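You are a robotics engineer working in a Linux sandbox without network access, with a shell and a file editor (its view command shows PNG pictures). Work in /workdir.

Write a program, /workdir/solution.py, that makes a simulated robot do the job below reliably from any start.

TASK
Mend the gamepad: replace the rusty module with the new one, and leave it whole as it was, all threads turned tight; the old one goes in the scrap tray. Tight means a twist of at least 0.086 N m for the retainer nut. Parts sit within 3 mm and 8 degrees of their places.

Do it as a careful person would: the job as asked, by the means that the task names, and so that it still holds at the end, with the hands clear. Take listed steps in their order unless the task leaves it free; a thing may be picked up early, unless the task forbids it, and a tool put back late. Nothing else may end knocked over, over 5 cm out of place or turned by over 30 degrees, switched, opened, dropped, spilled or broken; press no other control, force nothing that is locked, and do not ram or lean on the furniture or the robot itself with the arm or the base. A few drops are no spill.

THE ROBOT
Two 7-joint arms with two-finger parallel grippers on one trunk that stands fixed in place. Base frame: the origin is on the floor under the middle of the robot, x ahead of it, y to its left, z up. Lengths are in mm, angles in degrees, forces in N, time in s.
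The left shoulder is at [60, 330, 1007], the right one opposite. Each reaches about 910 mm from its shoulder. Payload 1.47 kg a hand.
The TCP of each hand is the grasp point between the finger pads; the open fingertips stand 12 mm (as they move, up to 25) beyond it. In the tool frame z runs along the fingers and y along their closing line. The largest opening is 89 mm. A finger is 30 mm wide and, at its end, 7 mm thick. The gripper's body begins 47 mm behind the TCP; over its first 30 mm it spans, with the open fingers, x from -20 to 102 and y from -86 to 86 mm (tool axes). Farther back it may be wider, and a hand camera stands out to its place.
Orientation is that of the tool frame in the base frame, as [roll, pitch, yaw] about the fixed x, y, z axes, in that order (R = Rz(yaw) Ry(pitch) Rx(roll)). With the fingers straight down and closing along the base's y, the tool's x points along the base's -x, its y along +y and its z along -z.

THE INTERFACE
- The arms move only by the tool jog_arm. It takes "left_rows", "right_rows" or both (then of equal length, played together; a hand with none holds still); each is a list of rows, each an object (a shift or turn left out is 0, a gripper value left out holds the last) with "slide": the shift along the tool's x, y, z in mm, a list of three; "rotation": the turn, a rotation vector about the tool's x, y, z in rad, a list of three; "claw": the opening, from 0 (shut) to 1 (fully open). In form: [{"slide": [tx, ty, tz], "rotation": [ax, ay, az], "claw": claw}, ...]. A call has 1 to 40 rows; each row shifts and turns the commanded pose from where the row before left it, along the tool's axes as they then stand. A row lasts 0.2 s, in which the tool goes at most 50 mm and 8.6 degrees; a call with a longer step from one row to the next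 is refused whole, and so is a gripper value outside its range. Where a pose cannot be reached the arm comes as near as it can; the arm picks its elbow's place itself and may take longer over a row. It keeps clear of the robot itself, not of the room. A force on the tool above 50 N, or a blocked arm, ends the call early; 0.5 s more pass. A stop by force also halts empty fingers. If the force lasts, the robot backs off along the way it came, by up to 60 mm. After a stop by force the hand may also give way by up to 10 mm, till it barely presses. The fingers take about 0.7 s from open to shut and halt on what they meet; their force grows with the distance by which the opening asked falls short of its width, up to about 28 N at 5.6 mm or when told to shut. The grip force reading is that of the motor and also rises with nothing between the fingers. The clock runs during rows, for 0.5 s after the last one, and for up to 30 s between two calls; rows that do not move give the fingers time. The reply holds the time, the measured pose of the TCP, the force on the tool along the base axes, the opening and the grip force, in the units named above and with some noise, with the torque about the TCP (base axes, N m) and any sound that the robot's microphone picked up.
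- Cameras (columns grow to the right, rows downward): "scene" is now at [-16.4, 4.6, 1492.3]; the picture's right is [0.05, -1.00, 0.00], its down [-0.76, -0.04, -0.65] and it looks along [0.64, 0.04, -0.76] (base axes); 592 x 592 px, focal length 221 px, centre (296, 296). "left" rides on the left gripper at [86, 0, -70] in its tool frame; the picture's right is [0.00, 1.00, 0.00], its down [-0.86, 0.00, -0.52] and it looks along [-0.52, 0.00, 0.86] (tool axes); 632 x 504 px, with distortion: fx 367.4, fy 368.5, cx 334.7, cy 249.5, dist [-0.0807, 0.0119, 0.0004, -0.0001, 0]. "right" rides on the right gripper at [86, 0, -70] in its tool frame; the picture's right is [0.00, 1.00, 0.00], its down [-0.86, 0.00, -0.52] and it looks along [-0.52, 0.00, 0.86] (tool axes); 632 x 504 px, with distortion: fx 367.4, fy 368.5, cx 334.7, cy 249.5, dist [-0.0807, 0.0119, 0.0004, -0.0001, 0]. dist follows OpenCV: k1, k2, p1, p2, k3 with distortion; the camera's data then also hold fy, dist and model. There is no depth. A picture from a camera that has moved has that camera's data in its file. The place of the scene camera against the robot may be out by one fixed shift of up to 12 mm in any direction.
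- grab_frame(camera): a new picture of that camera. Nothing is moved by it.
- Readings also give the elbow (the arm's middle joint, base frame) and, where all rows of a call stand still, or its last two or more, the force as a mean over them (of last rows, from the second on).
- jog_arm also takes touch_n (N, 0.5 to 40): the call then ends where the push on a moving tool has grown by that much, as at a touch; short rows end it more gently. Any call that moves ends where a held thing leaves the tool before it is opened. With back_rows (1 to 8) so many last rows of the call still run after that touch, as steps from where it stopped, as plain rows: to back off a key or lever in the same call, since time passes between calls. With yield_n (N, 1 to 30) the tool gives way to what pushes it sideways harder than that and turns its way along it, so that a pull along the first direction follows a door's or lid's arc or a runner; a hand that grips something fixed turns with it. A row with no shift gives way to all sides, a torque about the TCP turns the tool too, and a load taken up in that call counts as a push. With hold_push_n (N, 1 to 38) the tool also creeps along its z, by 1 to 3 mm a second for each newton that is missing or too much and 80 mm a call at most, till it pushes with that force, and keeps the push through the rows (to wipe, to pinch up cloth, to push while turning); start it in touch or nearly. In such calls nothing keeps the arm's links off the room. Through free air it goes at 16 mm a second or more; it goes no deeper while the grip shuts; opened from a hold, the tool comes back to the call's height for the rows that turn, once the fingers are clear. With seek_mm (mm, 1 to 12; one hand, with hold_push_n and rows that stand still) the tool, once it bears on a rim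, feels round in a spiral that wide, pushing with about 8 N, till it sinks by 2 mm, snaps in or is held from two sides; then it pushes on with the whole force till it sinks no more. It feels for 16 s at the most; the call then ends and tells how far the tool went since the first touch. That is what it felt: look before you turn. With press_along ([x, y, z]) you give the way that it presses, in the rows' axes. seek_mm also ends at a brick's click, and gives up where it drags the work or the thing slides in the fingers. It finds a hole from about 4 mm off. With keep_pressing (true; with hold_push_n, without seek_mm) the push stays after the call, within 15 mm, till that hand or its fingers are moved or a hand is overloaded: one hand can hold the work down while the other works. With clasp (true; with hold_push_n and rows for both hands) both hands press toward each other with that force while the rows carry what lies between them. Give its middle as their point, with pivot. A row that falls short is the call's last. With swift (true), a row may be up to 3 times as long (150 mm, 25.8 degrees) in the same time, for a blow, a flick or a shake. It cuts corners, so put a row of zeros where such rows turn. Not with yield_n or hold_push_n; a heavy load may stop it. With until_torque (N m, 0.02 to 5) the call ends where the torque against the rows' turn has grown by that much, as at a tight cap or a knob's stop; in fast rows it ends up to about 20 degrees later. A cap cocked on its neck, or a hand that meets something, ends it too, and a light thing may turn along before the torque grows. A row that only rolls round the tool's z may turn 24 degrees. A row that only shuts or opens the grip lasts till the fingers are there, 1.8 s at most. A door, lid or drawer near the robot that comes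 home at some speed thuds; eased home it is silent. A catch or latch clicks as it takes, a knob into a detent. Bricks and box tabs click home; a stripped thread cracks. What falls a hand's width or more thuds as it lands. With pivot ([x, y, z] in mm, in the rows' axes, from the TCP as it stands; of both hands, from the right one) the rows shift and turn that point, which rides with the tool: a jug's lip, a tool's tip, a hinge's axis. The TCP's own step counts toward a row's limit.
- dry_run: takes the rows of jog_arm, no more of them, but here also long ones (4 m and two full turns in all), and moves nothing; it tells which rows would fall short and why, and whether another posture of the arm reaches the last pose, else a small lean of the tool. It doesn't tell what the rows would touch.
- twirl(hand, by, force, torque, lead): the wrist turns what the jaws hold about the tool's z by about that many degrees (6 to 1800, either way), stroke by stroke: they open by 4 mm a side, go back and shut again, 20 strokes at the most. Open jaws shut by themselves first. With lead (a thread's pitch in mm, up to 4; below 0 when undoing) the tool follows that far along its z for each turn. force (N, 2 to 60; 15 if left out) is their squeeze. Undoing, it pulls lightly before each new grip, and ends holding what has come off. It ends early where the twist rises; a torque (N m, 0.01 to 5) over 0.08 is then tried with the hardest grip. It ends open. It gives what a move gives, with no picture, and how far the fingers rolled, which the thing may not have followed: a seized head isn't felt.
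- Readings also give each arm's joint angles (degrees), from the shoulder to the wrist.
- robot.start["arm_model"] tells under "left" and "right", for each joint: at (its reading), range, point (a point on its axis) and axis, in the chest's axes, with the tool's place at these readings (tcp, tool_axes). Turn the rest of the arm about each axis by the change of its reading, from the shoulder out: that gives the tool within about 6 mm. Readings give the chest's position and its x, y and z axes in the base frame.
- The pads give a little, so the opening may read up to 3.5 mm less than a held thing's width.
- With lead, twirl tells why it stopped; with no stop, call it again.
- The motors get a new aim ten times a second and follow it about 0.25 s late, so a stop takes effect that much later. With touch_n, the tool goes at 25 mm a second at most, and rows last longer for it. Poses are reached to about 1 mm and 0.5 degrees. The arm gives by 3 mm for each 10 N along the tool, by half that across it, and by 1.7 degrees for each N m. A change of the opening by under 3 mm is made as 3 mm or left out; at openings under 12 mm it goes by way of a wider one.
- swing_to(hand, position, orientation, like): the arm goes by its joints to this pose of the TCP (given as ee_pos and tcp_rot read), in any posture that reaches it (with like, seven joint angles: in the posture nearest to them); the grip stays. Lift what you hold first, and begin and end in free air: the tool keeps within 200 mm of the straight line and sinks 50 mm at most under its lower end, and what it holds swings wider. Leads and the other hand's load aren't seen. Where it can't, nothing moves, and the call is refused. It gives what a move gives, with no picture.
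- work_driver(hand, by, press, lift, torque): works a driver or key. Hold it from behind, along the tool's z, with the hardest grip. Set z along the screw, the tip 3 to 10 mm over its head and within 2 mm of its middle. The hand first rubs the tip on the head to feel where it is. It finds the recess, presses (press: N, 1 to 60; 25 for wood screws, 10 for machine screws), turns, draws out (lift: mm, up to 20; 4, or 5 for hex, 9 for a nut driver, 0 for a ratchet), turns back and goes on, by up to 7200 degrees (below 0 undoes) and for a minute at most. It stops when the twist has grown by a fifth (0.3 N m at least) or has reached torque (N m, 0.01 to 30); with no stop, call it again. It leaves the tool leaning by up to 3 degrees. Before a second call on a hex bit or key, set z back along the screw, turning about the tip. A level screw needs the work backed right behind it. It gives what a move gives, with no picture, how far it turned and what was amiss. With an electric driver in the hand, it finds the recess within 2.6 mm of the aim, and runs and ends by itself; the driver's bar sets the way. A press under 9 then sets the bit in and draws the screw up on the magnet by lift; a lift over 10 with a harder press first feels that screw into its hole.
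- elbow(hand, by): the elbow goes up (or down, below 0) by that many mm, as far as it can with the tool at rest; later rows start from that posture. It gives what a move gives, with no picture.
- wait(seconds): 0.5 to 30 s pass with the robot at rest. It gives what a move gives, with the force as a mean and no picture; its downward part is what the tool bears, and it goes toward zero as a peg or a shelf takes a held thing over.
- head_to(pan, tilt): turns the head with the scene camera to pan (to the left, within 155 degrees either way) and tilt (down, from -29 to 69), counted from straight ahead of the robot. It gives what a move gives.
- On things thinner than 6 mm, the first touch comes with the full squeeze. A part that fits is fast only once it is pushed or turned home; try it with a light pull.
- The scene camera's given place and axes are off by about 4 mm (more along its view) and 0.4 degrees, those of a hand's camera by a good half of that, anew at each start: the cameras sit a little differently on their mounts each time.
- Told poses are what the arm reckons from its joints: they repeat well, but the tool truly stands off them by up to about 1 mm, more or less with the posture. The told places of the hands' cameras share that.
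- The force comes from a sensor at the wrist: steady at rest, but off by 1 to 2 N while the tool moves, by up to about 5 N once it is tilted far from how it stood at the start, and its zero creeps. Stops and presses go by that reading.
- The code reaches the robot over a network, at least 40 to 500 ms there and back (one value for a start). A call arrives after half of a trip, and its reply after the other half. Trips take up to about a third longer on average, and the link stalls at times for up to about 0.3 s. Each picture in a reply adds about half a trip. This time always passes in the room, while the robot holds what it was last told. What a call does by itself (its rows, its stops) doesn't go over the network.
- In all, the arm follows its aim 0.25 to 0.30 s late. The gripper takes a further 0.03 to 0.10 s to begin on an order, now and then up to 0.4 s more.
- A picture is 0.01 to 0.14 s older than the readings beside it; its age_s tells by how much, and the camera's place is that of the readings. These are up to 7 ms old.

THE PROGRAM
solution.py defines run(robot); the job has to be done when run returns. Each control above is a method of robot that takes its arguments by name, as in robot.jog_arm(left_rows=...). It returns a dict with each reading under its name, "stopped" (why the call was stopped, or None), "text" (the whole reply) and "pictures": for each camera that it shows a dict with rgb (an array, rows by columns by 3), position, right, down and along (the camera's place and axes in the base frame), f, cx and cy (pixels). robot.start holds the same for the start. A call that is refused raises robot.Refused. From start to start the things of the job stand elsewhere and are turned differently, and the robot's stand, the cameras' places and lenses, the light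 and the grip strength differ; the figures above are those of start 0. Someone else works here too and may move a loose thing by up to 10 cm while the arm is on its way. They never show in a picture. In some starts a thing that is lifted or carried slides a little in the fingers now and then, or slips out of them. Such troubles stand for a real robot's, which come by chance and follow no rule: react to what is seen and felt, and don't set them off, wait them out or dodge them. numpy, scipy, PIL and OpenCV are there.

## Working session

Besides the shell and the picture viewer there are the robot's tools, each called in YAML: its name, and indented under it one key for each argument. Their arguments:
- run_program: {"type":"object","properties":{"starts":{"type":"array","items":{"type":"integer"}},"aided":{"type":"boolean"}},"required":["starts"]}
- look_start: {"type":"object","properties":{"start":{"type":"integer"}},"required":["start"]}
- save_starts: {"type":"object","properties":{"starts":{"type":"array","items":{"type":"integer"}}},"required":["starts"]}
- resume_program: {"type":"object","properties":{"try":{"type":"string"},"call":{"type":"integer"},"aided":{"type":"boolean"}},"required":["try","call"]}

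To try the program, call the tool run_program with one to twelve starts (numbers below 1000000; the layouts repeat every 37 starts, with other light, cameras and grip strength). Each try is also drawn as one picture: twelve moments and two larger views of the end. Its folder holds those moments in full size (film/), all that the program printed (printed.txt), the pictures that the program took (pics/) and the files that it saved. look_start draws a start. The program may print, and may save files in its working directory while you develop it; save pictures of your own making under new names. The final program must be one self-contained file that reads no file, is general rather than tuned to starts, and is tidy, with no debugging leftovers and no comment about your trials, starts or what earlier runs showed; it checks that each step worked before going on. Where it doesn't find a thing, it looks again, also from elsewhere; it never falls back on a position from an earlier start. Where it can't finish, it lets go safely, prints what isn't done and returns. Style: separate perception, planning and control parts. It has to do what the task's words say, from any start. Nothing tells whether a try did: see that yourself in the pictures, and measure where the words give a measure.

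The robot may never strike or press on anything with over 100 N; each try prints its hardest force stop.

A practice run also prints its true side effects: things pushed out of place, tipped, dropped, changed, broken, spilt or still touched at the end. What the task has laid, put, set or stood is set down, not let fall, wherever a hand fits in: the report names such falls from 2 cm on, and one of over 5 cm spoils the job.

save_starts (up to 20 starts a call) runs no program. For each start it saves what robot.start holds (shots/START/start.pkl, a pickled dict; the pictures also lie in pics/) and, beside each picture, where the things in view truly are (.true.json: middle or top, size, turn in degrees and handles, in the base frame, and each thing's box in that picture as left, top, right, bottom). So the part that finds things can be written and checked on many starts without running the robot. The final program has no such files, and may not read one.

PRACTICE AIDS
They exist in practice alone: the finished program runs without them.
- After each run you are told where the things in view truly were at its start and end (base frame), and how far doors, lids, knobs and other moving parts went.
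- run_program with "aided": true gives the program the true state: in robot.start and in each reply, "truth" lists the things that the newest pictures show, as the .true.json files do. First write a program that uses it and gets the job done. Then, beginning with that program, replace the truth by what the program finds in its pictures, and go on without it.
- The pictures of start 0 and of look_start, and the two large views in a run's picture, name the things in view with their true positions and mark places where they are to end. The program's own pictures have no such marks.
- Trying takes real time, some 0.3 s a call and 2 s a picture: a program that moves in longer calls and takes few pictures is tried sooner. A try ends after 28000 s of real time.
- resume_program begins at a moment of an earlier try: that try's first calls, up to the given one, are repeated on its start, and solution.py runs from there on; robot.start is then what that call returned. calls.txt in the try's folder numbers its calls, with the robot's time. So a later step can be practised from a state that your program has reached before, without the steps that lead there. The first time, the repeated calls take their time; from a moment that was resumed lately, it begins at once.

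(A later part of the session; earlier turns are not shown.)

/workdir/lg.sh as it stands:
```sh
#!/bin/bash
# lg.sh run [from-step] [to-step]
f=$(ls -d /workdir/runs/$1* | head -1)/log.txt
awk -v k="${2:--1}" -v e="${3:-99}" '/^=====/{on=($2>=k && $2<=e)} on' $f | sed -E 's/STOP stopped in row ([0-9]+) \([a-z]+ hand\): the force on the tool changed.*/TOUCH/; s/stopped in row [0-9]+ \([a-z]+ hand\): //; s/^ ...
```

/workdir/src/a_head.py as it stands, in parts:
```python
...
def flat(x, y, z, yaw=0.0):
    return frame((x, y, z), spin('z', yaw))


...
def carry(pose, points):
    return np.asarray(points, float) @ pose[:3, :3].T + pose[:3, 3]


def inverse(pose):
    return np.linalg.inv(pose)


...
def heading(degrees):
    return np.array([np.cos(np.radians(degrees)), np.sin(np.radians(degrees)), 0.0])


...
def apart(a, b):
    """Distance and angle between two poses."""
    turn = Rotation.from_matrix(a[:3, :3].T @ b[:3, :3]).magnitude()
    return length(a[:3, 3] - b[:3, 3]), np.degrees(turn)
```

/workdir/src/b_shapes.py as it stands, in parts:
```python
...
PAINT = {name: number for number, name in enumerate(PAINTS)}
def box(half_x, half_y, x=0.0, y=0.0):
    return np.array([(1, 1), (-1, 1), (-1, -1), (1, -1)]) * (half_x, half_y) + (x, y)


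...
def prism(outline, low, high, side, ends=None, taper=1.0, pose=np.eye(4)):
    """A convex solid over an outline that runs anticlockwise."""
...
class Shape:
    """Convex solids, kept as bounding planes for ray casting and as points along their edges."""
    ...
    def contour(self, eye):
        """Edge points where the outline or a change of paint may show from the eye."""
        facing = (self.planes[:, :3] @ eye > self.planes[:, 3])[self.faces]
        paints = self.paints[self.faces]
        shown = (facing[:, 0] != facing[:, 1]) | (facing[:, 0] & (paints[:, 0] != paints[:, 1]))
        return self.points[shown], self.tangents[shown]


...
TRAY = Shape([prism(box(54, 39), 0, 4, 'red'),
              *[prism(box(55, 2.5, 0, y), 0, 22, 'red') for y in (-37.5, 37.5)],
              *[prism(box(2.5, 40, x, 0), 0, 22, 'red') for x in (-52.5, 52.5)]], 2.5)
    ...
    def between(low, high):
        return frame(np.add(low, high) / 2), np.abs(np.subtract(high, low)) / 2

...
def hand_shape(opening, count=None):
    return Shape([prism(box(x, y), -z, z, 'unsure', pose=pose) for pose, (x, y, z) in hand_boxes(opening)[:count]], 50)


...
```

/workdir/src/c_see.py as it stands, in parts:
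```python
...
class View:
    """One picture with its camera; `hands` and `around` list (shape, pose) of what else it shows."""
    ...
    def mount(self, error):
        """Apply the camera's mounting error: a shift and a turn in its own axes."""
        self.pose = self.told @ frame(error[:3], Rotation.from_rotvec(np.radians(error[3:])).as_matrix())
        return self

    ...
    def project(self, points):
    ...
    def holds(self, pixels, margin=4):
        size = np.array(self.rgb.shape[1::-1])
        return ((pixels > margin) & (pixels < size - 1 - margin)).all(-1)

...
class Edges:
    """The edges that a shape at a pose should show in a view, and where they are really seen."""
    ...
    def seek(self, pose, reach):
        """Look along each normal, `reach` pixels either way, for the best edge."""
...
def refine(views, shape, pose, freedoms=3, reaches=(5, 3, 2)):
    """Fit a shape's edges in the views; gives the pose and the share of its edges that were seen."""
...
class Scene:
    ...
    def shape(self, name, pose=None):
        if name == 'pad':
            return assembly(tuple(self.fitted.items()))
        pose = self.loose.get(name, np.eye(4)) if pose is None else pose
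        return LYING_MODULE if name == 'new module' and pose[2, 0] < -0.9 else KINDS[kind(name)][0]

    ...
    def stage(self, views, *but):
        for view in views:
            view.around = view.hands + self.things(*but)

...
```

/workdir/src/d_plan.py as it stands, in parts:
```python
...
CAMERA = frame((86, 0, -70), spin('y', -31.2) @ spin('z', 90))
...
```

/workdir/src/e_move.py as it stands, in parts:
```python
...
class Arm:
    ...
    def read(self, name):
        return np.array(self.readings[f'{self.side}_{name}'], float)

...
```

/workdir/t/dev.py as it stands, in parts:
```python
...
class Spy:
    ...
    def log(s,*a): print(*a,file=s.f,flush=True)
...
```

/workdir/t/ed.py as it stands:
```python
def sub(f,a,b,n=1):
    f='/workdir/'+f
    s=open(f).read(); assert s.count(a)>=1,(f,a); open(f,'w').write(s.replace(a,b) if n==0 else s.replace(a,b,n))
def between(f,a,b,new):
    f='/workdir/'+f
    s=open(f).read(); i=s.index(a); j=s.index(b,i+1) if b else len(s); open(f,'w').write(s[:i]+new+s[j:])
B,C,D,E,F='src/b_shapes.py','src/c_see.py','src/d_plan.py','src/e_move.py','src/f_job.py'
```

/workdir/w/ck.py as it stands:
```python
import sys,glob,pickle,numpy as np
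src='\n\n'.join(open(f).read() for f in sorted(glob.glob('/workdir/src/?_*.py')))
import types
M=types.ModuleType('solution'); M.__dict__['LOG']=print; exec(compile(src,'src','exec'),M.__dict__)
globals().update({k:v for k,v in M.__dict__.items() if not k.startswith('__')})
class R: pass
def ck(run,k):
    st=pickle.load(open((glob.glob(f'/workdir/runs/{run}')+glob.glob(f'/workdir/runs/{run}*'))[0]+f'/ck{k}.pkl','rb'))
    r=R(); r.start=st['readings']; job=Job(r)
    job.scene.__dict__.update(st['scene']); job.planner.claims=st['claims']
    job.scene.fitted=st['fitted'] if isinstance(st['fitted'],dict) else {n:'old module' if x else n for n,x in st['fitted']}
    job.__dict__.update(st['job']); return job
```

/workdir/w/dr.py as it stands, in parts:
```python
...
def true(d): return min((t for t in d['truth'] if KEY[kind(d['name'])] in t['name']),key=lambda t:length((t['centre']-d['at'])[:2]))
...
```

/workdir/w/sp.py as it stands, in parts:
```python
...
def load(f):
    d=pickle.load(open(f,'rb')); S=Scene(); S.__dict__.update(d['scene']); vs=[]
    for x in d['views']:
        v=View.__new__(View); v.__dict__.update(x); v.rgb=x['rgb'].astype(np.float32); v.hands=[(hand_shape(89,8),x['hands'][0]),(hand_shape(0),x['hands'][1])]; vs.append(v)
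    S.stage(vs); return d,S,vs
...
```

```bash
cd /workdir && for r in 051_start34 051_start22 051_start31; do echo == $r; W=170 ./lg.sh $r | grep -B7 -A14 -m1 "MISHAP" | cut -c1-150; done; cat t/dev.py | head -120
```

```text
== 051_start34
  proud -0.19 [-0.19 -0.05]
283 grip>order R [575.4 -186.7 793.6] F [0.2 -0.3 0.1] Mz 0.01 w 27.6  
284 go>order R [575.4 -187.0 844.0] F [0.0 -0.4 -0.1] Mz 0.0 w 27.6  
===== 14 screw the nut on call 284
285 go>order R [531.7 -68.5 816.4] F [0.0 -0.4 0.0] Mz 0.0 w 23.6  q [40 25 -11 111 7 45 69] el 1252
    see nut [532.  -68.3 739.1] -164.4 share 0.41 [ 0.1 -0.1  0. ]
    see nut [532.1 -68.3 739.1] 39.2 share 0.41 [ 0.1 -0.1  0. ]
MISHAP the nut is not where it was
288 grip>order R [531.6 -68.3 816.3] F [0.1 -0.4 0.0] Mz 0.01 w 33.6  
289 shift>order R [531.9 -68.6 864.2] F [0.1 -0.5 -0.2] Mz 0.0 w 33.6  
290 go>order R [566.6 -189.2 876.9] F [-0.1 -0.3 0.1] Mz 0.01 w 88.8  q [8 16 8 112 -3 52 -108] el 1274
    see pad [ 566.5 -188.8  739.1] -69.9 share 0.84 [-0.2  0.2  0. ]
292 go>order R [531.7 -67.9 876.4] F [0.2 -0.5 -0.2] Mz 0.0 w 88.8  q [19 19 11 108 -5 54 -106] el 1267
294 go>order R [531.9 -68.7 968.1] F [0.1 -0.7 -0.3] Mz 0.0 w 88.8  q [23 13 6 100 -1 66 -54] el 1280
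296 go>order R [532.1 -68.9 876.7] F [0.1 -0.4 0.1] Mz 0.01 w 88.8  q [28 18 1 109 -1 53 0] el 1268
298 go>order R [532.1 -67.6 877.5] F [0.0 -0.8 -0.1] Mz 0.0 w 88.8  q [35 19 -6 108 3 53 53] el 1267
300 go>order R [532.4 -68.7 967.2] F [0.1 -0.6 0.0] Mz 0.0 w 88.8  q [40 14 -12 100 3 66 108] el 1280
      spot nut [532. -68. 744.] 0 0 1.16
      spot nut [531. -68. 744.] 8 0 1.23
      spot nut [532. -68. 744.] 0 0.15 1.23
      spot nut [532. -68. 744.] 0 0 1.15
      spot nut [531. -68. 744.] 8 0 1.25
== 051_start22
494 shift>order R [686.4 -63.6 824.5] F [-0.3 -0.2 -0.2] Mz -0.01 w 0.0  
495 shift>order R [689.8 -62.2 844.6] F [0.0 0.4 -0.4] Mz -0.01 w 0.0  
496 go>order R [690.2 -61.5 870.5] F [-0.5 0.1 0.1] Mz -0.01 w 0.0  
===== 17 fit the right cap call 496
497 go>order R [691.6 -276.8 820.9] F [-0.6 0.3 -0.1] Mz -0.01 w 29.9  q [15 42 -13 83 10 57 58] el 1193
    see right cap [ 691.7 -275.9  739.5] -97.4 share 0.0 [0. 0. 0.]
    see right cap [ 769.4 -223.7  739.5] 1.5 share 1.0 [77.6 52.2  0. ]
MISHAP no grip suits the right cap
500 grip>order R [691.7 -276.4 821.1] F [-0.5 0.2 -0.1] Mz -0.01 w 40.0  
501 shift>order R [691.4 -276.4 865.3] F [-0.3 0.2 -0.2] Mz -0.01 w 40.0  
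502 go>order R [651.6 -116.2 876.1] F [0.0 0.0 -0.1] Mz -0.01 w 88.9  q [3 38 23 82 -16 63 -101] el 1209
503 raise_elbow>order R [651.8 -116.2 876.4] F [-0.4 0.5 -0.3] Mz -0.01 w 88.9  right hand out of reach approached as far as the arm can: row 1 q [19 
    see pad [ 651.8 -115.8  739.5] -96.6 share 0.8 [0.5 0.3 0. ]
505 go>order R [753.4 -226.7 875.7] F [-0.1 0.0 -0.5] Mz -0.01 w 88.9  q [9 46 -1 67 1 59 -111] el 1173
507 go>order R [711.7 -232.0 959.9] F [-0.1 -0.3 -0.5] Mz -0.01 w 88.9  q [18 26 -11 89 6 50 -58] el 1248
509 go>order R [752.4 -225.8 876.5] F [-0.5 0.0 -0.6] Mz -0.01 w 88.9  q [21 47 -20 67 17 60 -8] el 1170
511 go>order R [753.4 -225.4 876.3] F [-0.5 0.3 -0.1] Mz -0.01 w 88.9  q [26 49 -28 67 24 61 44] el 1164
512 raise_elbow>order R [753.3 -225.5 876.4] F [-0.1 0.3 -0.4] Mz -0.02 w 88.9  right hand out of reach approached as far as the arm can: row 1 q [21 
514 go>order R [712.8 -232.8 959.9] F [-0.2 -0.1 -0.6] Mz -0.01 w 88.9  q [35 30 -33 88 21 52 98] el 1240
515 raise_elbow>order R [712.8 -232.6 959.5] F [-0.1 -0.1 -0.4] Mz 0.0 w 88.9  right hand out of reach approached as far as the arm can: row 1 q [25 2
      spot right cap [ 770. -224.  748.] 0 0 1.62
      spot right cap [ 769. -224.  748.] 0 0 1.64
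== 051_start31
20 go>order R [644.6 -162.9 969.0] F [-0.3 -0.1 0.2] Mz -0.01 w 88.8  q [5 28 15 80 -7 73 -51] el 1242
22 go>order R [644.8 -162.2 878.3] F [-0.2 -0.1 0.5] Mz 0.01 w 88.8  q [12 32 6 88 -3 60 2] el 1229
24 go>order R [645.8 -162.7 879.3] F [-0.5 0.1 0.4] Mz 0.0 w 88.8  q [19 32 -4 88 2 60 54] el 1229
26 go>order R [645.2 -162.7 968.5] F [-0.4 0.0 0.5] Mz 0.0 w 88.8  q [26 28 -13 79 7 73 106] el 1241
28 go>order R [646.4 -173.2 880.0] F [-0.4 0.2 0.2] Mz 0.0 w 88.8  q [-2 33 22 89 -14 61 -102] el 1227
29 raise_elbow>order R [646.4 -173.3 879.9] F [-0.3 0.2 0.1] Mz 0.0 w 88.8  right hand out of reach approached as far as the arm can: row 1 q [-2 33 2
    see pad [ 650.3 -169.8  740.8] 7.9 share 0.97 [3.8 2.7 0. ]
MISHAP the views of the pad do not agree
32 grip>order R [646.4 -173.3 879.9] F [-0.6 0.1 0.3] Mz 0.0 w 88.8  
33 shift>order R [646.4 -173.3 879.9] F [-0.4 0.1 0.3] Mz 0.0 w 88.8  
34 go>order R [636.1 -244.2 805.4] F [-0.4 0.0 0.4] Mz 0.0 w 0.0  q [8 32 0 100 0 48 0] el 1226
35 lower>order R [636.4 -244.1 765.7] F [-0.4 0.0 0.8] Mz 0.0 w 0.0 TOUCH
36 go>order R [648.9 -158.8 877.7] F [-0.2 0.0 0.3] Mz 0.0 w 88.8  q [-1 34 22 87 -14 62 -101] el 1222
37 raise_elbow>order R [648.9 -158.8 877.7] F [-0.2 -0.1 0.4] Mz 0.0 w 88.8  right hand out of reach approached as far as the arm can: row 1 q [-1 34 
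39 go>order R [649.0 -159.9 969.1] F [-0.2 0.0 0.6] Mz 0.0 w 88.8  q [6 29 14 78 -7 74 -51] el 1238
41 go>order R [648.9 -160.2 878.8] F [-0.2 0.2 0.5] Mz 0.0 w 88.8  q [12 32 5 87 -3 61 2] el 1226
43 go>order R [648.7 -160.2 879.1] F [-0.2 0.3 0.4] Mz 0.0 w 88.8  q [20 32 -5 88 3 60 53] el 1228
45 go>order R [649.3 -159.6 968.3] F [-0.5 0.1 0.3] Mz 0.0 w 88.8  q [27 29 -14 78 7 73 106] el 1238
===== 2 put the pad to hand call 46
47 go>order R [644.7 -152.0 840.6] F [-0.1 0.1 0.3] Mz 0.0 w 71.5  q [14 35 4 90 -3 56 11] el 1218
    see pad [ 648.  -169.   740.8] 7.8 share 0.89 [0.1 0.2 0. ]
49 lower>order R [645.3 -151.2 790.8] F [-0.1 0.1 0.3] Mz 0.0 w 71.5  
import pickle, time, traceback, sys, os, inspect
RESUME=None; STOP=None; DROPS=(); SEED=0; SAVE=True
#CONFIG
class Spy:
    def __init__(s,robot,n): s._r=robot; s.n=n; s.start=robot.start; s.Refused=robot.Refused; s.f=open('log.txt','w')
    def log(s,*a): print(*a,file=s.f,flush=True)
    job=None; known={}; rel=None
    def truth(s,r):
        if not r.get('truth') or not s.job or 'right_ee_pos' not in r: return
        load=s.job.load; hand=frame(r['right_ee_pos'],spin('xyz',r['right_tcp_rot']))
        ts=[t for t in r['truth'] if 'centre' in t and any(w in t['name'] for w in ('gamepad','module','shell','cross','thumb','retainer','tray'))]
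        key={'pad':'body','shell':'shell','cap':'cap','cross':'cross','nut':'nut','bar':'bar','module':'module','old module':'module'}[kind(load.name)] if load else None
        if load:
            exp=carry(hand@load.pose,s.job.scene.shape(load.name).middle if load.name!='pad' else BODY.middle)
            c=[t for t in ts if key in t['name']]
            if c:
                t=min(c,key=lambda t:length(t['centre']-exp)); d=(t['centre']-exp)@hand[:3,:3]
                if s.rel is None or s.rel[0]!=load.name or length(d-s.rel[1])>1.6 or abs(t['tilt']-s.rel[2])>2:
                    s.log('      TRUE load',load.name,'off(tool)',d.round(1),'tilt',t['tilt'],'yaw',t['yaw'],'at',t['centre']); s.rel=(load.name,d,t['tilt'])
        else: s.rel=None
        for t in ts:
            if key and (key in t['name'] or load.name=='pad'): s.known.pop(t['name'],None); continue
            if t['name'] in('module','thumb cap'):
                old=s.known.setdefault(t['name'],[])
                if old and min(length(np.subtract(t['centre'],o)) for o in old)>4: s.log('      TRUE new place',t['name'],t['centre'],t['yaw'],'tilt',t['tilt'])
                old.append(t['centre']); continue
            o=s.known.get(t['name'])
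            if o and length(np.subtract(t['centre'],o))>4: s.log('      TRUE moved',t['name'],o,'->',t['centre'],t['yaw'],'tilt',t['tilt'])
            s.known[t['name']]=t['centre']
    step=0; counts={}
    def inject(s,name,k,who):
        load=s.job and s.job.load
        if not (name=='jog_arm' and load and 'right_rows' in k and 'travel' in who): return False
        key=(s.step,load.name); s.counts[key]=s.counts.get(key,0)+1
        if s.counts[key]>1 or key not in DROPS: return False
        rng=np.random.default_rng(int(abs(s.job.worker.pose[0,3])*10)+SEED); rows=k['right_rows']; n=int(rng.integers(len(rows)))
        rows=[dict(r) for r in rows[:n+2]]; rows[n]['claw']=min(1,(s.job.worker.width+14)/89)
        k['right_rows']=rows+[{}]; s.log('   INJECT',key,n,'of',len(rows)); return True
    def __getattr__(s,name):
        fn=getattr(s._r,name)
        def call(**k):
            who='>'.join([f.function for f in inspect.stack(0)[1:9] if f.function not in('play','follow','run','<lambda>','<listcomp>','<module>','dev_run','_run_code','_run_module_as_main')][:4][::-1])
            hit=s.inject(name,k,who)
            r=fn(**k); s.n+=1; s.last=r
            if hit: r['stopped']='test: it has left the tool'
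            s.truth(r)
            if name=='grab_frame': s.log(s.n,who,'PIC'); return r
            h='left' if 'left_rows' in k or k.get('hand')=='left' else 'right'
            x=[l for l in r['text'].split('\n') if not l.startswith(('stopped in','left_','right_','t:','chest','head','left joints','right joints','truth'))]
            s.log(s.n,who,h[0].upper(),'t',r['t'],r.get(h+'_ee_pos'),'F',r.get(h+'_wrist_force'),'Mz',r[h+'_moment'][2],'w',r[h+'_width'],('STOP '+r['stopped'][:70]) if r['stopped'] else '',*x,('q '+str([round(q) for q in r[h+'_joint angles']]))+' el '+str(round(r[h+'_elbow'][2])) if 'travel' in who or 'swing' in who or (h=='left' and who.endswith('press')) else '')
            return r
        return call
def dev_run(robot):
    state=pickle.load(open(RESUME,'rb')) if RESUME else None
    spy=Spy(robot,state['n'] if state else 0)
    if state: spy.start={**state['readings'],**robot.start}
    job=Job(spy); first=0; spy.job=job
    if state:
        job.scene.__dict__.update(state['scene']); job.planner.claims=state['claims']; first=state['k']; job.holder.pressing=state.get('pressing',-UP if state['holding'] else None)
        job.scene.fitted=state['fitted'] if isinstance(state['fitted'],dict) else {n:'old module' if r else n for n,r in state['fitted']}
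        job.__dict__.update(state['job']); job.planner.to_pull=state.get('to_pull',set()); job.holding=HOLDS[state['holding'][0]][state['holding'][1]] if state['holding'] else None
    acc=Scene.accept
    def accept(self,name,pose,share):
        old=self.loose.get(name); spy.log('    see',name,pose[:3,3].round(1),round(yaw_of(pose),1),'share',round(share,2),'' if old is None else (pose[:3,3]-old[:3,3]).round(1)); return acc(self,name,pose,share)
    Scene.accept=accept
    fnd=Hands.find
    def find(self,name):
        fnd(self,name); p=self.scene.pose(name); m=carry(p,self.scene.shape(name).middle); ts=[t for t in getattr(spy,'last',{}).get('truth',[]) if 'centre' in t and name.split()[-1] in t['name']]
        t=min(ts,key=lambda t:length(t['centre']-m)) if ts else None
        spy.log('    FOUND',name,m.round(1),'tilt',round(tilt_of(p)),*(('err',(m-t['centre']).round(1),'true tilt',t['tilt']) if t else ()))
    Hands.find=find
    spt=Scene.spot
    def spot(self,views,name):
        if SAVE: pickle.dump(dict(name=name,views=[dict(rgb=v.rgb.astype(np.float16),told=v.told,pose=v.pose,lens=v.lens,warp=v.warp,hands=[p for _,p in v.hands]) for v in views],truth=spy.last.get('truth'),scene=self.__dict__),open(f'spot{spy.n}.pkl','wb'))
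        return spt(self,views,name)
    Scene.spot=spot
    cho=Planner.choose
    def choose(self,name,grips,hand):
        g=cho(self,name,grips,hand)
        if g.cost not in(0,50): spy.log('    GRIP',name,'lean',round(180-tilt_of(self.scene.pose(name)@g.pose)),'w',round(g.width),'rest',round(tilt_of(g.rest)),'cost',round(g.cost))
        return g
    Planner.choose=choose
    globals()['LOG']=spy.log
    steps=job.steps()
    for k in range(first,len(steps) if STOP is None else STOP):
        text,step=steps[k]; spy.step=k; spy.log('=====',k,text,'call',spy.n)
        pickle.dump(dict(n=spy.n,k=k,readings={a:b for a,b in job.readings.items() if a!='pictures'},scene={a:b for a,b in job.scene.__dict__.items() if a!='fitted'},
            fitted=dict(job.scene.fitted),claims=job.planner.claims,pressing=job.holder.pressing,to_pull=job.planner.to_pull,holding=next(((n,k) for n in HOLDS for k,h in enumerate(HOLDS[n]) if h is job.holding),None),
            job={a:b for a,b in job.__dict__.items() if a not in('robot','readings','worker','holder','scene','planner','load','holding','view')}),open(f'ck{k}.pkl','wb'))
        try: getattr(job,'persist',lambda s:s())(step)
        except Exception as e:
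            spy.log(traceback.format_exc()); print('FAILED step',k,text,repr(e)); spy.grab_frame(camera='right'); spy.grab_frame(camera='scene'); return
    spy.log('mount',job.scene.mount.round(2),'top',job.scene.top)
    k=len(steps) if STOP is None else STOP
    pickle.dump(dict(n=spy.n,k=k,readings={a:b for a,b in job.readings.items() if a!='pictures'},scene={a:b for a,b in job.scene.__dict__.items() if a!='fitted'},
            fitted=dict(job.scene.fitted),claims=job.planner.claims,pressing=job.holder.pressing,to_pull=job.planner.to_pull,holding=next(((n,k) for n in HOLDS for k,h in enumerate(HOLDS[n]) if h is job.holding),None),
            job={a:b for a,b in job.__dict__.items() if a not in('robot','readings','worker','holder','scene','planner','load','holding','view')}),open(f'ck{k}.pkl','wb'))
    spy.log('=====',k,'end call',spy.n); print('done to step',k)
run=dev_run
```

```bash
cd /workdir && cat > w/q5.py <<'EOF'
import re,glob,sys,collections,numpy as np
S=collections.defaultdict(list)
for r in sorted(glob.glob('/workdir/runs/*')):
    if int(r.split('/')[-1][:3])<int(sys.argv[1]): continue
    try: L=open(r+'/log.txt').read().split('\n')
    except: continue
    for l in L:
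        m=re.match(r'\s+see (.*?) \[(.*?)\] (\S+) share (\S+) \[(.*)\]',l)
        if m:
            p=np.array(m[2].split(),float); d=np.array(m[5].split(),float)
            S[m[1].replace('left ','').replace('right ',''),'held' if p[2]>760 else 'bench'].append((float(m[4]),np.linalg.norm(d),r.split('/')[-1]))
for k,v in sorted(S.items()):
    near=sorted((s,r) for s,d,r in v if d<3 and s>0); far=sorted(round(s,2) for s,d,r in v if d>=3)
    print(k,len(v),'near: low',[s for s,r in near[:7]],'median',np.median([s for s,r in near]),'| far',far[:30])
EOF
python3 w/q5.py 44; ls runs/051_start34/pics | grep -E "^28[5-9]"
```

```text
('bar', 'bench') 11 near: low [0.83, 1.0, 1.0, 1.0, 1.0, 1.0, 1.0] median 1.0 | far []
('bar', 'held') 8 near: low [0.72, 0.82, 0.84, 0.95, 0.98, 0.98, 1.0] median 0.965 | far []
('cap', 'bench') 24 near: low [0.86, 0.95, 0.98, 0.99, 1.0, 1.0, 1.0] median 1.0 | far [1.0]
('cap', 'held') 17 near: low [0.65, 0.67, 0.67, 0.7, 0.7, 0.7, 0.7] median 0.73 | far []
('cross', 'bench') 14 near: low [0.31, 0.52, 0.61, 0.73, 0.75, 0.77, 0.81] median 0.79 | far [0.42, 0.5]
('cross', 'held') 11 near: low [0.54, 0.6, 0.65, 0.66, 0.66, 0.67, 0.7] median 0.67 | far []
('new module', 'bench') 58 near: low [0.59, 0.59, 0.62, 0.62, 0.62, 0.63, 0.64] median 0.76 | far []
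('new module', 'held') 8 near: low [0.45, 0.49, 0.51, 0.59, 0.68, 0.69, 0.69] median 0.635 | far []
('nut', 'bench') 12 near: low [0.41, 0.41, 0.49, 0.64, 0.64, 0.66, 0.7] median 0.6799999999999999 | far []
('nut', 'held') 9 near: low [0.59, 0.94, 0.94, 0.94, 0.97, 0.97, 0.97] median 0.97 | far []
('old module', 'bench') 143 near: low [0.89, 0.89, 0.89, 0.89, 0.91, 0.92, 0.92] median 0.99 | far []
('pad', 'bench') 529 near: low [0.55, 0.56, 0.57, 0.57, 0.58, 0.59, 0.59] median 0.84 | far [0.14, 0.67, 0.88, 0.89, 0.91, 0.97]
('shell', 'bench') 8 near: low [0.83, 0.83, 0.84, 0.84, 0.85, 0.85, 0.86] median 0.845 | far []
('shell', 'held') 8 near: low [0.36, 0.56, 0.58, 0.7, 0.72, 0.74, 0.74] median 0.71 | far []
('tray', 'bench') 8 near: low [] median nan | far [0.35, 0.4, 0.43, 0.47, 0.49, 0.49, 0.55, 0.58]
289_right.json
289_right.png
numpy/_core/fromnumeric.py:3860: RuntimeWarning: Mean of empty slice.
  return _methods._mean(a, axis=axis, dtype=dtype,
numpy/_core/_methods.py:144: RuntimeWarning: invalid value encountered in scalar divide
  ret = ret.dtype.type(ret / rcount)
```

```bash
cd /workdir && ls runs/051_start34/pics | tr '\n' ' ' | cut -c1-900; grep -n "PIC" runs/051_start34/log.txt | awk '{print $1}' | tr '\n' ' ' | cut -c1-700; grep -H "see cross" runs/04[4-9]*/log.txt runs/05*/log.txt | grep -E "share 0\.[0-5]"; grep -H "see tray" runs/05*/log.txt | head -20
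```

```text
000_left.json 000_left.png 000_right.json 000_right.png 000_scene.json 000_scene.png 008_right.json 008_right.png 010_right.json 010_right.png 013_right.json 013_right.png 015_right.json 015_right.png 022_right.json 022_right.png 024_right.json 024_right.png 027_right.json 027_right.png 029_right.json 029_right.png 032_right.json 032_right.png 035_right.json 035_right.png 050_right.json 050_right.png 052_right.json 052_right.png 055_right.json 055_right.png 057_right.json 057_right.png 061_right.json 061_right.png 064_right.json 064_right.png 077_right.json 077_right.png 079_right.json 079_right.png 081_right.json 081_right.png 084_right.json 084_right.png 086_right.json 086_right.png 094_right.json 094_right.png 104_right.json 104_right.png 118_right.json 118_right.png 131_right.json 131_right.png 156_right.json 156_right.png 166_right.json 166_right.png 190_right.json 190_right.png 214
8:6 10:8 12:10 14:12 23:17 25:19 27:21 29:23 31:25 34:27 49:38 51:40 53:42 55:44 58:47 79:49 92:59 94:61 96:63 98:65 100:67 111:73 121:82 137:94 152:105 176:126 187:135 211:156 245:177 255:185 267:194 277:202 289:213 310:230 318:236 326:242 334:247 344:253 358:264 373:275 380:280 391:286 395:287 399:291 402:293 404:295 406:297 408:299 410:301 431:303 439:309 452:319 560:425 567:430 579:439 594:450 601:455 613:464 628:475 635:480 645:486 660:497 667:502 679:510 694:521 705:529 
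runs/045_start16/log.txt:    see cross [ 685.6 -155.5  738.5] -89.1 share 0.31 [ 0.9 -0.1  0. ]
runs/045_start16/log.txt:    see cross [ 648.8 -117.8  738.5] 2.0 share 0.42 [-35.9  37.6   0. ]
runs/045_start16/log.txt:    see cross [ 650.3 -119.8  738.5] 8.5 share 0.5 [-34.3  35.5   0. ]
runs/050_start21/log.txt:    see cross [515.3  42.8 739.7] 72.6 share 0.52 [0.3 0.3 0. ]
runs/050_start24/log.txt:    see cross [568.1 126.9 835.4] -77.1 share 0.54 [ 0.1 -0.9  0. ]
runs/050_start16/log.txt:    see tray [ 380.6 -167.5  740. ] 9.7 share 0.58 
runs/050_start21/log.txt:    see tray [604.5 210.9 740. ] 130.5 share 0.58 
runs/050_start21/log.txt:    see tray [608.8 214.5 739.7] 129.4 share 0.55 [4.4 3.6 0. ]
runs/050_start24/log.txt:    see tray [549.4 239.9 740. ] 139.8 share 0.76 
runs/050_start24/log.txt:    see tray [554.6 235.6 739.7] 139.2 share 0.58 [ 5.2 -4.3  0. ]
runs/050_start26/log.txt:    see tray [428.9 -20.2 740. ] 171.6 share 0.82 
runs/050_start27/log.txt:    see tray [541.5  62.  740. ] 119.1 share 0.8 
runs/050_start27/log.txt:    see tray [536.2  58.1 739.4] 118.9 share 0.49 [-5.3 -3.9  0. ]
runs/050_start7/log.txt:    see tray [ 5.798e+02 -2.000e-01  7.400e+02] 104.0 share 0.69 
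runs/050_start7/log.txt:    see tray [577.5  -2.8 739.3] 104.3 share 0.49 [-2.3 -2.6  0. ]
runs/051_start1/log.txt:    see tray [563.3 154.2 740. ] 117.5 share 0.81 
runs/051_start16/log.txt:    see tray [ 380.5 -167.8  740. ] 9.9 share 0.6 
runs/051_start16/log.txt:    see tray [ 378.6 -169.2  738.7] 9.9 share 0.43 [ 2.9 -4.4  0. ]
runs/051_start22/log.txt:    see tray [497.4  55.1 740. ] 17.4 share 0.79 
runs/051_start22/log.txt:    see tray [496.6  49.4 739.5] 17.3 share 0.35 [-0.8 -5.7  0. ]
runs/051_start26/log.txt:    see tray [428.8 -20.5 740. ] 171.9 share 0.82 
runs/051_start31/log.txt:    see tray [512.  -7. 740.] 106.4 share 0.67 
runs/051_start34/log.txt:    see tray [330.5 -98.3 740. ] 150.7 share 0.61 
runs/051_start34/log.txt:    see tray [ 330.3 -105.1  739.1] 151.3 share 0.4 [ 2.9 -8.3  0. ]
runs/051_start35/log.txt:    see tray [606.5 113.6 740. ] 109.0 share 0.78 
```

```bash
cd /workdir/w && cat > h2.py <<'EOF'
from ck import *
import json,cv2
np.set_printoptions(precision=1,suppress=True)
def pic(f):
    j=json.load(open(f[:-4]+'.json')); j['rgb']=cv2.imread(f)[:,:,::-1]; return j
def truth(s,word):
    for f in glob.glob(f'/workdir/shots/{s%37}/pics/*.true.json'):
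        T=json.load(open(f)); T=T if isinstance(T,list) else T.get('things',T)
        for t in T:
            if word in t['name']: return t
if __name__=='__main__':
  for run in sys.argv[1:]:
    s=int(run.split('start')[1]); job=ck(run,2); S=job.scene
    fs=sorted(glob.glob(f'/workdir/runs/{run}/pics/*_right.png'))[1:5]
    views=[]
    for f in fs:
        v=View(pic(f),[],S.gain); v.hands=[(hand_shape(89,8),v.told@inverse(CAMERA))]; views.append(v.mount(S.mount))
    t=truth(s,'tray'); c=np.array(t['centre'])[:2]
    S.stage(views,'tray'); p,sh=refine(views,TRAY,S.loose['tray'],reaches=(10,5,3,2))
    try: late=ck(run,12).scene.loose['tray'][:2,3]-c
    except Exception: late=None
    print(run,'survey',S.loose['tray'][:2,3]-c,'refit',p[:2,3]-c,round(sh,2),'late',late)
EOF
python3 h2.py 051_start{1,16,22,26,31,34,35,4} 050_start{21,24,27,7}
```

```text
Traceback (most recent call last):
  File "/workdir/w/h2.py", line 18, in <module>
    t=truth(s,'tray'); c=np.array(t['centre'])[:2]
                                  ~^^^^^^^^^^
KeyError: 'centre'
```

```bash
cd /workdir/w && python3 -c "
import json,glob
for t in json.load(open(glob.glob('/workdir/shots/1/pics/*scene.true.json')[0])): print(t)
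" | cut -c1-220 | head -20; sed -n 1,30p p1.py
```

```text
time_s
things
from m3 import *
import pickle
MAPS=pickle.load(open('/workdir/w/maps.pkl','rb'))
LEAF={0:(727,197),3:(763,233),4:(763,162),11:(727,197),14:(692,162),15:(692,162),23:(727,56),36:(727,56)}
def synth(s):
    T=truth(f'start{s}'); S=Scene()
    if s in MAPS: m=MAPS[s]
    elif s==16: m=MAPS[34]
    elif s==27: m=MAPS[26]
    elif 'leaflet' not in T: m=MAPS[21]
    else:
        l=np.array(T['leaflet'][0][:2]); k=min(LEAF,key=lambda k:abs((l-LEAF[k]).sum())+.3*length(l-LEAF[k])); d=np.round((l-LEAF[k])/CELL).astype(int)
        m=[np.roll(a,tuple(d),(0,1)) for a in MAPS[k]]
    S.extent,S.bare,S.heights=m
    c,y=T['gamepad body']; S.loose['pad']=flat(*c[:2],740,y)
    c,y=T['scrap tray']; S.loose['tray']=flat(*c[:2],740,y)
    c,y=T['module']; S.loose['new module']=flat(*c[:2],740,y+MY)@frame((-13,0,0))@ON_ITS_SIDE
    return S
MY=0
SH={'left':np.array([60,330,1007.]),'right':np.array([60,-330,1007.])}
if __name__=='__main__':
  for r in sorted(glob.glob('/workdir/runs/022_start*'))[:4]:
    S=scene_of(r); print(r,bearing(S.loose['new module'][:3,2]),truth(r)['module'])
```

```bash
cd /workdir/w && python3 - <<'EOF'
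s=open('h2.py').read()
a=s.index('def truth'); b=s.index("if __name__")
s=s[:a]+"from p1 import truth\n"+s[b:]
s=s.replace("t=truth(s,'tray'); c=np.array(t['centre'])[:2]","c=np.array(truth(f'start{s%37}')['scrap tray'][0])[:2]")
s=s.replace("from p1 import truth\n","from m3 import truth\nfrom ck import *\n")
open('h2.py','w').write(s)
EOF
python3 h2.py 051_start{1,16,22,26,31,34,35,4} 050_start{21,24,27,7}
```

```text
051_start1 survey [-2.7  7.2] refit [0.  3.1] 0.45 late None
051_start16 survey [ 1.5 -4.8] refit [-3.7 -2.7] 0.5 late [-0.4 -6.2]
051_start22 survey [1.4 1.1] refit [0.4 0. ] 0.48 late [ 0.6 -4.6]
051_start26 survey [-3.2  1.5] refit [ 0.  -1.2] 0.52 late None
051_start31 survey [ 2. -3.] refit [ 2.  -1.8] 0.44 late None
051_start34 survey [-2.5  2.7] refit [-0.1  1. ] 0.46 late [-2.7 -4.1]
051_start35 survey [0.5 1.6] refit [0.4 1.5] 0.52 late None
051_start4 survey [2.9 3.8] refit [-0.3  0.6] 0.48 late [0.5 1.6]
050_start21 survey [-4.5 -4.1] refit [0.6 2.4] 0.48 late [-0.2 -0.5]
050_start24 survey [-6.6  2.9] refit [0.1 0. ] 0.51 late [-1.4 -1.4]
050_start27 survey [4.5 3. ] refit [-0.7 -1.5] 0.43 late [-0.8 -0.9]
050_start7 survey [0.8 0.8] refit [ 1.9 -1.9] 0.5 late [-1.5 -1.8]
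```

```bash
cd /workdir/w && python3 - <<'EOF'
import json,glob,collections
c=collections.Counter()
for f in glob.glob('/workdir/shots/*/pics/*scene.true.json'):
    for t in json.load(open(f))['things']:
        if 'tray' in t['name']: c[str(t.get('size'))]+=1; last=t
print(c,last)
from h2 import *
ims=[]
for run in ('051_start16','051_start34','051_start22'):
    job=ck(run,12); S=job.scene; s=int(run.split('start')[1]); c,y=truth(f'start{s%37}')['scrap tray']; P=flat(*c[:2],S.top,y)
    best=None
    for f in sorted(glob.glob(f'/workdir/runs/{run}/pics/*_right.png')):
        v=View(pic(f),[],S.gain).mount(S.mount); px=v.project(carry(P,TRAY.corners))
        if v.holds(px).all() and (best is None or np.ptp(px,axis=0).prod()>best[0]): best=(np.ptp(px,axis=0).prod(),v,px)
    _,v,px=best; lo=np.maximum(px.min(0).astype(int)-15,0); hi=px.max(0).astype(int)+15; z=480/max(hi-lo)
    im=cv2.resize(np.clip(v.rgb,0,255).astype(np.uint8)[lo[1]:hi[1],lo[0]:hi[0],::-1],None,fx=z,fy=z,interpolation=cv2.INTER_CUBIC)
    for q in (v.project(carry(P,TRAY.contour(carry(inverse(P),v.eye))[0]))-lo+.5)*z: cv2.circle(im,tuple(q.astype(int).tolist()),1,(0,255,0),-1)
    o=np.zeros((490,490,3),np.uint8); o[:im.shape[0],:im.shape[1]]=im; ims.append(o)
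cv2.imwrite('/workdir/w/tray.png',np.hstack(ims))
EOF
```

```text
Counter({'[100.0, 70.0]': 37, '[110.0, 80.0, 22.0]': 37}) {'name': 'scrap tray', 'centre': [333.0, -101.0, 751.0], 'size': [110.0, 80.0, 22.0], 'yaw': -29.0, 'tilt': 0, 'foot_top_z': [740.0, 762.0], 'box': [268, 356, 300, 395]}
```

View /workdir/w/tray.png

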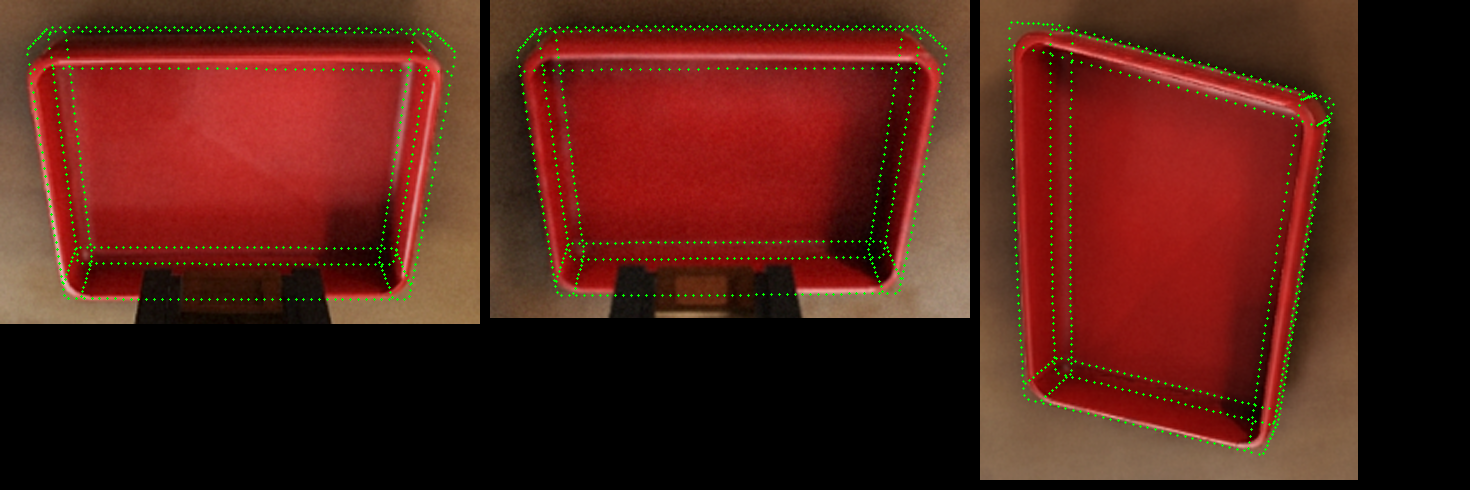

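```bash
cd /workdir/w && cat > h3.py <<'EOF'
from h2 import *
def rim(inset,r):
    return np.array([corner+(r-inset)*heading(90*k+a)[:2] for k,corner in enumerate(box(55-r,40-r)) for a in (0,45,90)])
def tray(top,foot,r,h):
    def wall(k,inset,z):
        o,i=rim(inset,r),rim(inset+2.5,r); j=(k+1)%12
        return np.c_[[o[k],o[j],i[j],i[k]],np.full(4,z)]
    return Shape([prism(rim(foot+1,r),0,4,'red')]+[(wall(k,foot,0),wall(k,top,h),PAINT['red'],PAINT['red']) for k in range(12)],2.5)
data=[]
for run in ['051_start16','051_start22','051_start34','051_start4','050_start21','050_start24','050_start27','050_start7']:
    S=ck(run,12).scene; s=int(run.split('start')[1]); c,y=truth(f'start{s%37}')['scrap tray']; P=flat(*c[:2],S.top,y); vs=[]
    for f in sorted(glob.glob(f'/workdir/runs/{run}/pics/*_right.png')):
        v=View(pic(f),[],S.gain); v.hands=v.around=[(hand_shape(w,8),v.told@inverse(CAMERA)) for w in (20,60,89)]; v.mount(S.mount); px=v.project(carry(P,TRAY.corners))
        if v.holds(px).all(): vs.append((np.ptp(px,axis=0).prod(),v))
    vs=[v for _,v in sorted(vs,key=lambda a:-a[0])]; data.append((P,vs[:2]+vs[-2:]))
if __name__=='__main__':
  for par in [(0,0,4,22),(1,3,9,21),(1,5,9,21),(2,3,9,21),(2,5,10,21),(1,3,9,19),(1,2,9,21),(1.5,2.5,9,21),(2,2,9,21),(2,3,9,22)]:
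    T=tray(*par); R=[[refine([v],T,P) for v in vs] for P,vs in data]
    print(par,'share',np.mean([[s for _,s in r] for r in R],0).round(2).tolist(),'err',np.mean([[apart(p,P)[0] for p,_ in r] for r,(P,_) in zip(R,data)],0).round(1))
EOF
python3 h3.py
```

```text
(0, 0, 4, 22) share [0.61, 0.56, 0.88, 0.66] err [2.1 2.4 2.4 4.1]
(1, 3, 9, 21) share [0.56, 0.55, 0.98, 0.53] err [1.7 1.5 2.8 4.1]
(1, 5, 9, 21) share [0.51, 0.5, 0.89, 0.54] err [2.4 2.4 3.5 7.7]
(2, 3, 9, 21) share [0.52, 0.48, 0.91, 0.53] err [2.1 1.8 3.4 4.9]
(2, 5, 10, 21) share [0.47, 0.49, 0.89, 0.5] err [2.8 2.8 4.3 7. ]
(1, 3, 9, 19) share [0.55, 0.52, 0.91, 0.52] err [2.1 2.3 3.3 5.3]
(1, 2, 9, 21) share [0.58, 0.59, 0.96, 0.62] err [1.1 1.3 2.6 3.4]
(1.5, 2.5, 9, 21) share [0.51, 0.53, 0.96, 0.52] err [1.6 1.3 2.9 4.5]
(2, 2, 9, 21) share [0.46, 0.54, 0.96, 0.57] err [1.5 1.7 3.2 3.8]
(2, 3, 9, 22) share [0.52, 0.52, 0.95, 0.53] err [1.9 1.5 3.3 4.3]
```

```bash
cd /workdir/w && cat > h4.py <<'EOF'
from h3 import *
for par in [(0,0,9,22),(0.5,1,9,21),(0.5,1.5,9,21),(0.5,2,9,21),(0,1,9,21),(0,2,8,21),(0.5,0.5,8,21),(1,1,9,21),(0.5,1.5,7,21),(0.5,1.5,11,21)]:
    T=tray(*par); R=[[refine([v],T,P) for v in vs] for P,vs in data]
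    print(par,'share',np.mean([[s for _,s in r] for r in R],0).round(2).tolist(),'err',np.mean([[apart(p,P)[0] for p,_ in r] for r,(P,_) in zip(R,data)],0).round(1))
T=tray(0.5,1.5,9,21); ims=[]
for P,vs in data[:3]:
  for v in (vs[0],vs[-1]):
    E=Edges(v,T,P); px=v.project(carry(P,T.corners)); lo=np.maximum(px.min(0).astype(int)-15,0); hi=px.max(0).astype(int)+15; z=480/max(hi-lo)
    im=cv2.resize(np.clip(v.rgb,0,255).astype(np.uint8)[lo[1]:hi[1],lo[0]:hi[0],::-1],None,fx=z,fy=z,interpolation=cv2.INTER_CUBIC)
    E.seek(P,5)
    for q in (v.project(carry(P,E.points))-lo+.5)*z: cv2.circle(im,tuple(q.astype(int).tolist()),1,(0,255,0),-1)
    for q in (E.found-lo+.5)*z: cv2.circle(im,tuple(q.astype(int).tolist()),1,(255,255,0),-1)
    o=np.zeros((490,490,3),np.uint8); o[:im.shape[0],:im.shape[1]]=im; ims.append(o)
cv2.imwrite('/workdir/w/tray.png',np.vstack([np.hstack(ims[::2]),np.hstack(ims[1::2])]))
EOF
python3 h4.py
```

```text
(0, 0, 9, 22) share [0.49, 0.55, 0.89, 0.72] err [1.2 2.1 2.4 2.7]
(0.5, 1, 9, 21) share [0.57, 0.69, 0.95, 0.73] err [0.9 1.3 2.4 3.6]
(0.5, 1.5, 9, 21) share [0.57, 0.71, 0.96, 0.7] err [0.9 1.2 2.4 3.4]
(0.5, 2, 9, 21) share [0.59, 0.66, 0.97, 0.69] err [1.  1.2 2.4 3.1]
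(0, 1, 9, 21) share [0.64, 0.63, 0.93, 0.75] err [0.9 1.3 2.3 3.4]
(0, 2, 8, 21) share [0.76, 0.74, 0.98, 0.75] err [0.8 1.1 2.1 3.1]
(0.5, 0.5, 8, 21) share [0.53, 0.65, 0.92, 0.76] err [1.  1.7 2.2 3.6]
(1, 1, 9, 21) share [0.58, 0.7, 0.95, 0.69] err [0.9 1.6 2.5 3.6]
(0.5, 1.5, 7, 21) share [0.69, 0.75, 0.96, 0.73] err [0.8 1.2 2.  3.3]
(0.5, 1.5, 11, 21) share [0.55, 0.64, 0.94, 0.65] err [1.2 1.2 2.9 3.7]
```

View /workdir/w/tray.png

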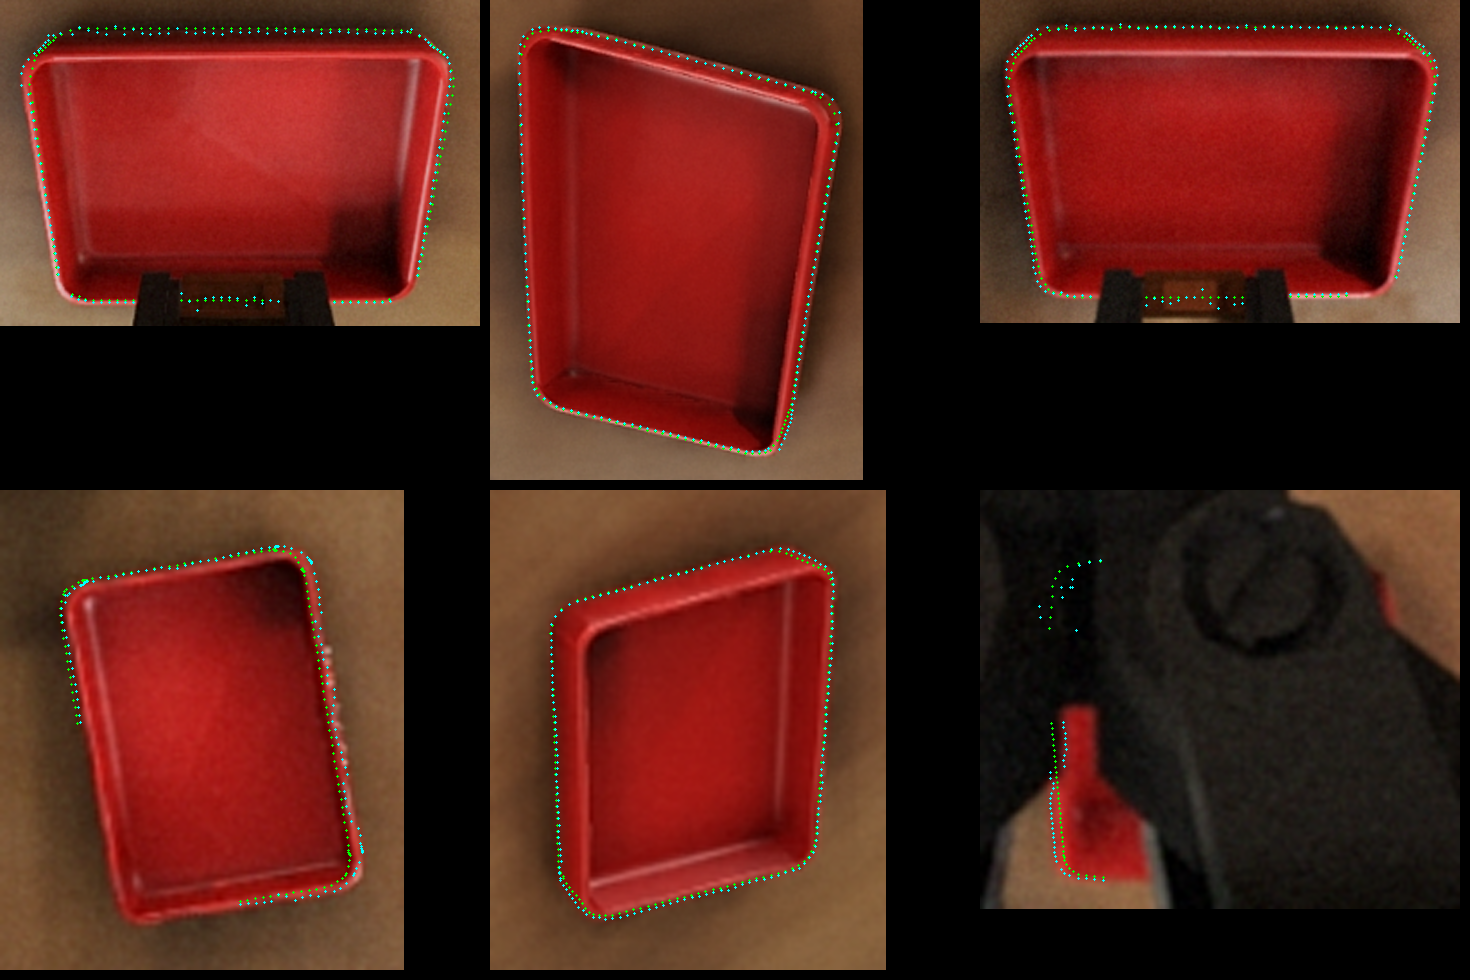

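```bash
cd /workdir && PYTHONPATH=t python3 - <<'EOF'
from ed import *
between(B,"TRAY = Shape(","\n# For each thing: its shape","""RIM = np.array([corner + 7 * heading(90 * k + turn)[:2] for k, corner in enumerate(box(48, 33)) for turn in (0, 45, 90)])
TRAY = Shape([prism(0.96 * RIM, 0, 4, 'red'),
              *[prism(np.array([a, b, 0.94 * b, 0.94 * a]), 3, 21.5, 'red') for a, b in zip(RIM, np.roll(RIM, -1, 0))]], 2.5)
""")
EOF
grep -n -A6 "^RIM" src/b_shapes.py; cd w; python3 - <<'EOF'
from h3 import *
for T in (TRAY,tray(0,2,8,21),tray(0,1.5,6,21.5)):
    R=[[refine([v],T,P) for v in vs] for P,vs in data]
    print('share',np.mean([[s for _,s in r] for r in R],0).round(2).tolist(),'err',np.mean([[apart(p,P)[0] for p,_ in r] for r,(P,_) in zip(R,data)],0).round(1))
EOF
python3 h2.py 051_start{1,16,22,26,31,34,35,4} 050_start{21,24,27,7}
```

```text
149:RIM = np.array([corner + 7 * heading(90 * k + turn)[:2] for k, corner in enumerate(box(48, 33)) for turn in (0, 45, 90)])
150-TRAY = Shape([prism(0.96 * RIM, 0, 4, 'red'),
151-              *[prism(np.array([a, b, 0.94 * b, 0.94 * a]), 3, 21.5, 'red') for a, b in zip(RIM, np.roll(RIM, -1, 0))]], 2.5)
152-
153-# For each thing: its shape, the paint that gives it away, and the turn after which it looks the same.
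154-KINDS = {'pad': (BODY, 'teal', 360), 'tray': (TRAY, 'red', 180), 'shell': (SHELL, 'teal', 360),
155-         'cap': (CAP, 'black', 0), 'cross': (CROSS, 'grey', 90), 'nut': (NUT, 'brass', 0),
share [0.69, 0.68, 0.83, 0.73] err [1.2 1.5 1.5 3.2]
share [0.76, 0.74, 0.85, 0.78] err [0.8 1.1 1.8 3. ]
share [0.74, 0.7, 0.79, 0.82] err [0.8 1.2 1.8 2.9]
051_start1 survey [-2.7  7.2] refit [0.5 0.7] 0.72 late None
051_start16 survey [ 1.5 -4.8] refit [-1.2 -2.5] 0.76 late [-0.4 -6.2]
051_start22 survey [1.4 1.1] refit [0.5 0.4] 0.89 late [ 0.6 -4.6]
051_start26 survey [-3.2  1.5] refit [ 0.2 -1.2] 0.78 late None
051_start31 survey [ 2. -3.] refit [-0.1 -2.1] 0.63 late None
051_start34 survey [-2.5  2.7] refit [-0.5  0.5] 0.86 late [-2.7 -4.1]
051_start35 survey [0.5 1.6] refit [ 0.6 -0. ] 0.82 late None
051_start4 survey [2.9 3.8] refit [0.1 0.7] 0.66 late [0.5 1.6]
050_start21 survey [-4.5 -4.1] refit [1.7 0.4] 0.83 late [-0.2 -0.5]
050_start24 survey [-6.6  2.9] refit [-0.2 -0.5] 0.85 late [-1.4 -1.4]
050_start27 survey [4.5 3. ] refit [ 0.  -0.7] 0.76 late [-0.8 -0.9]
050_start7 survey [0.8 0.8] refit [ 1.7 -1.7] 0.74 late [-1.5 -1.8]
```

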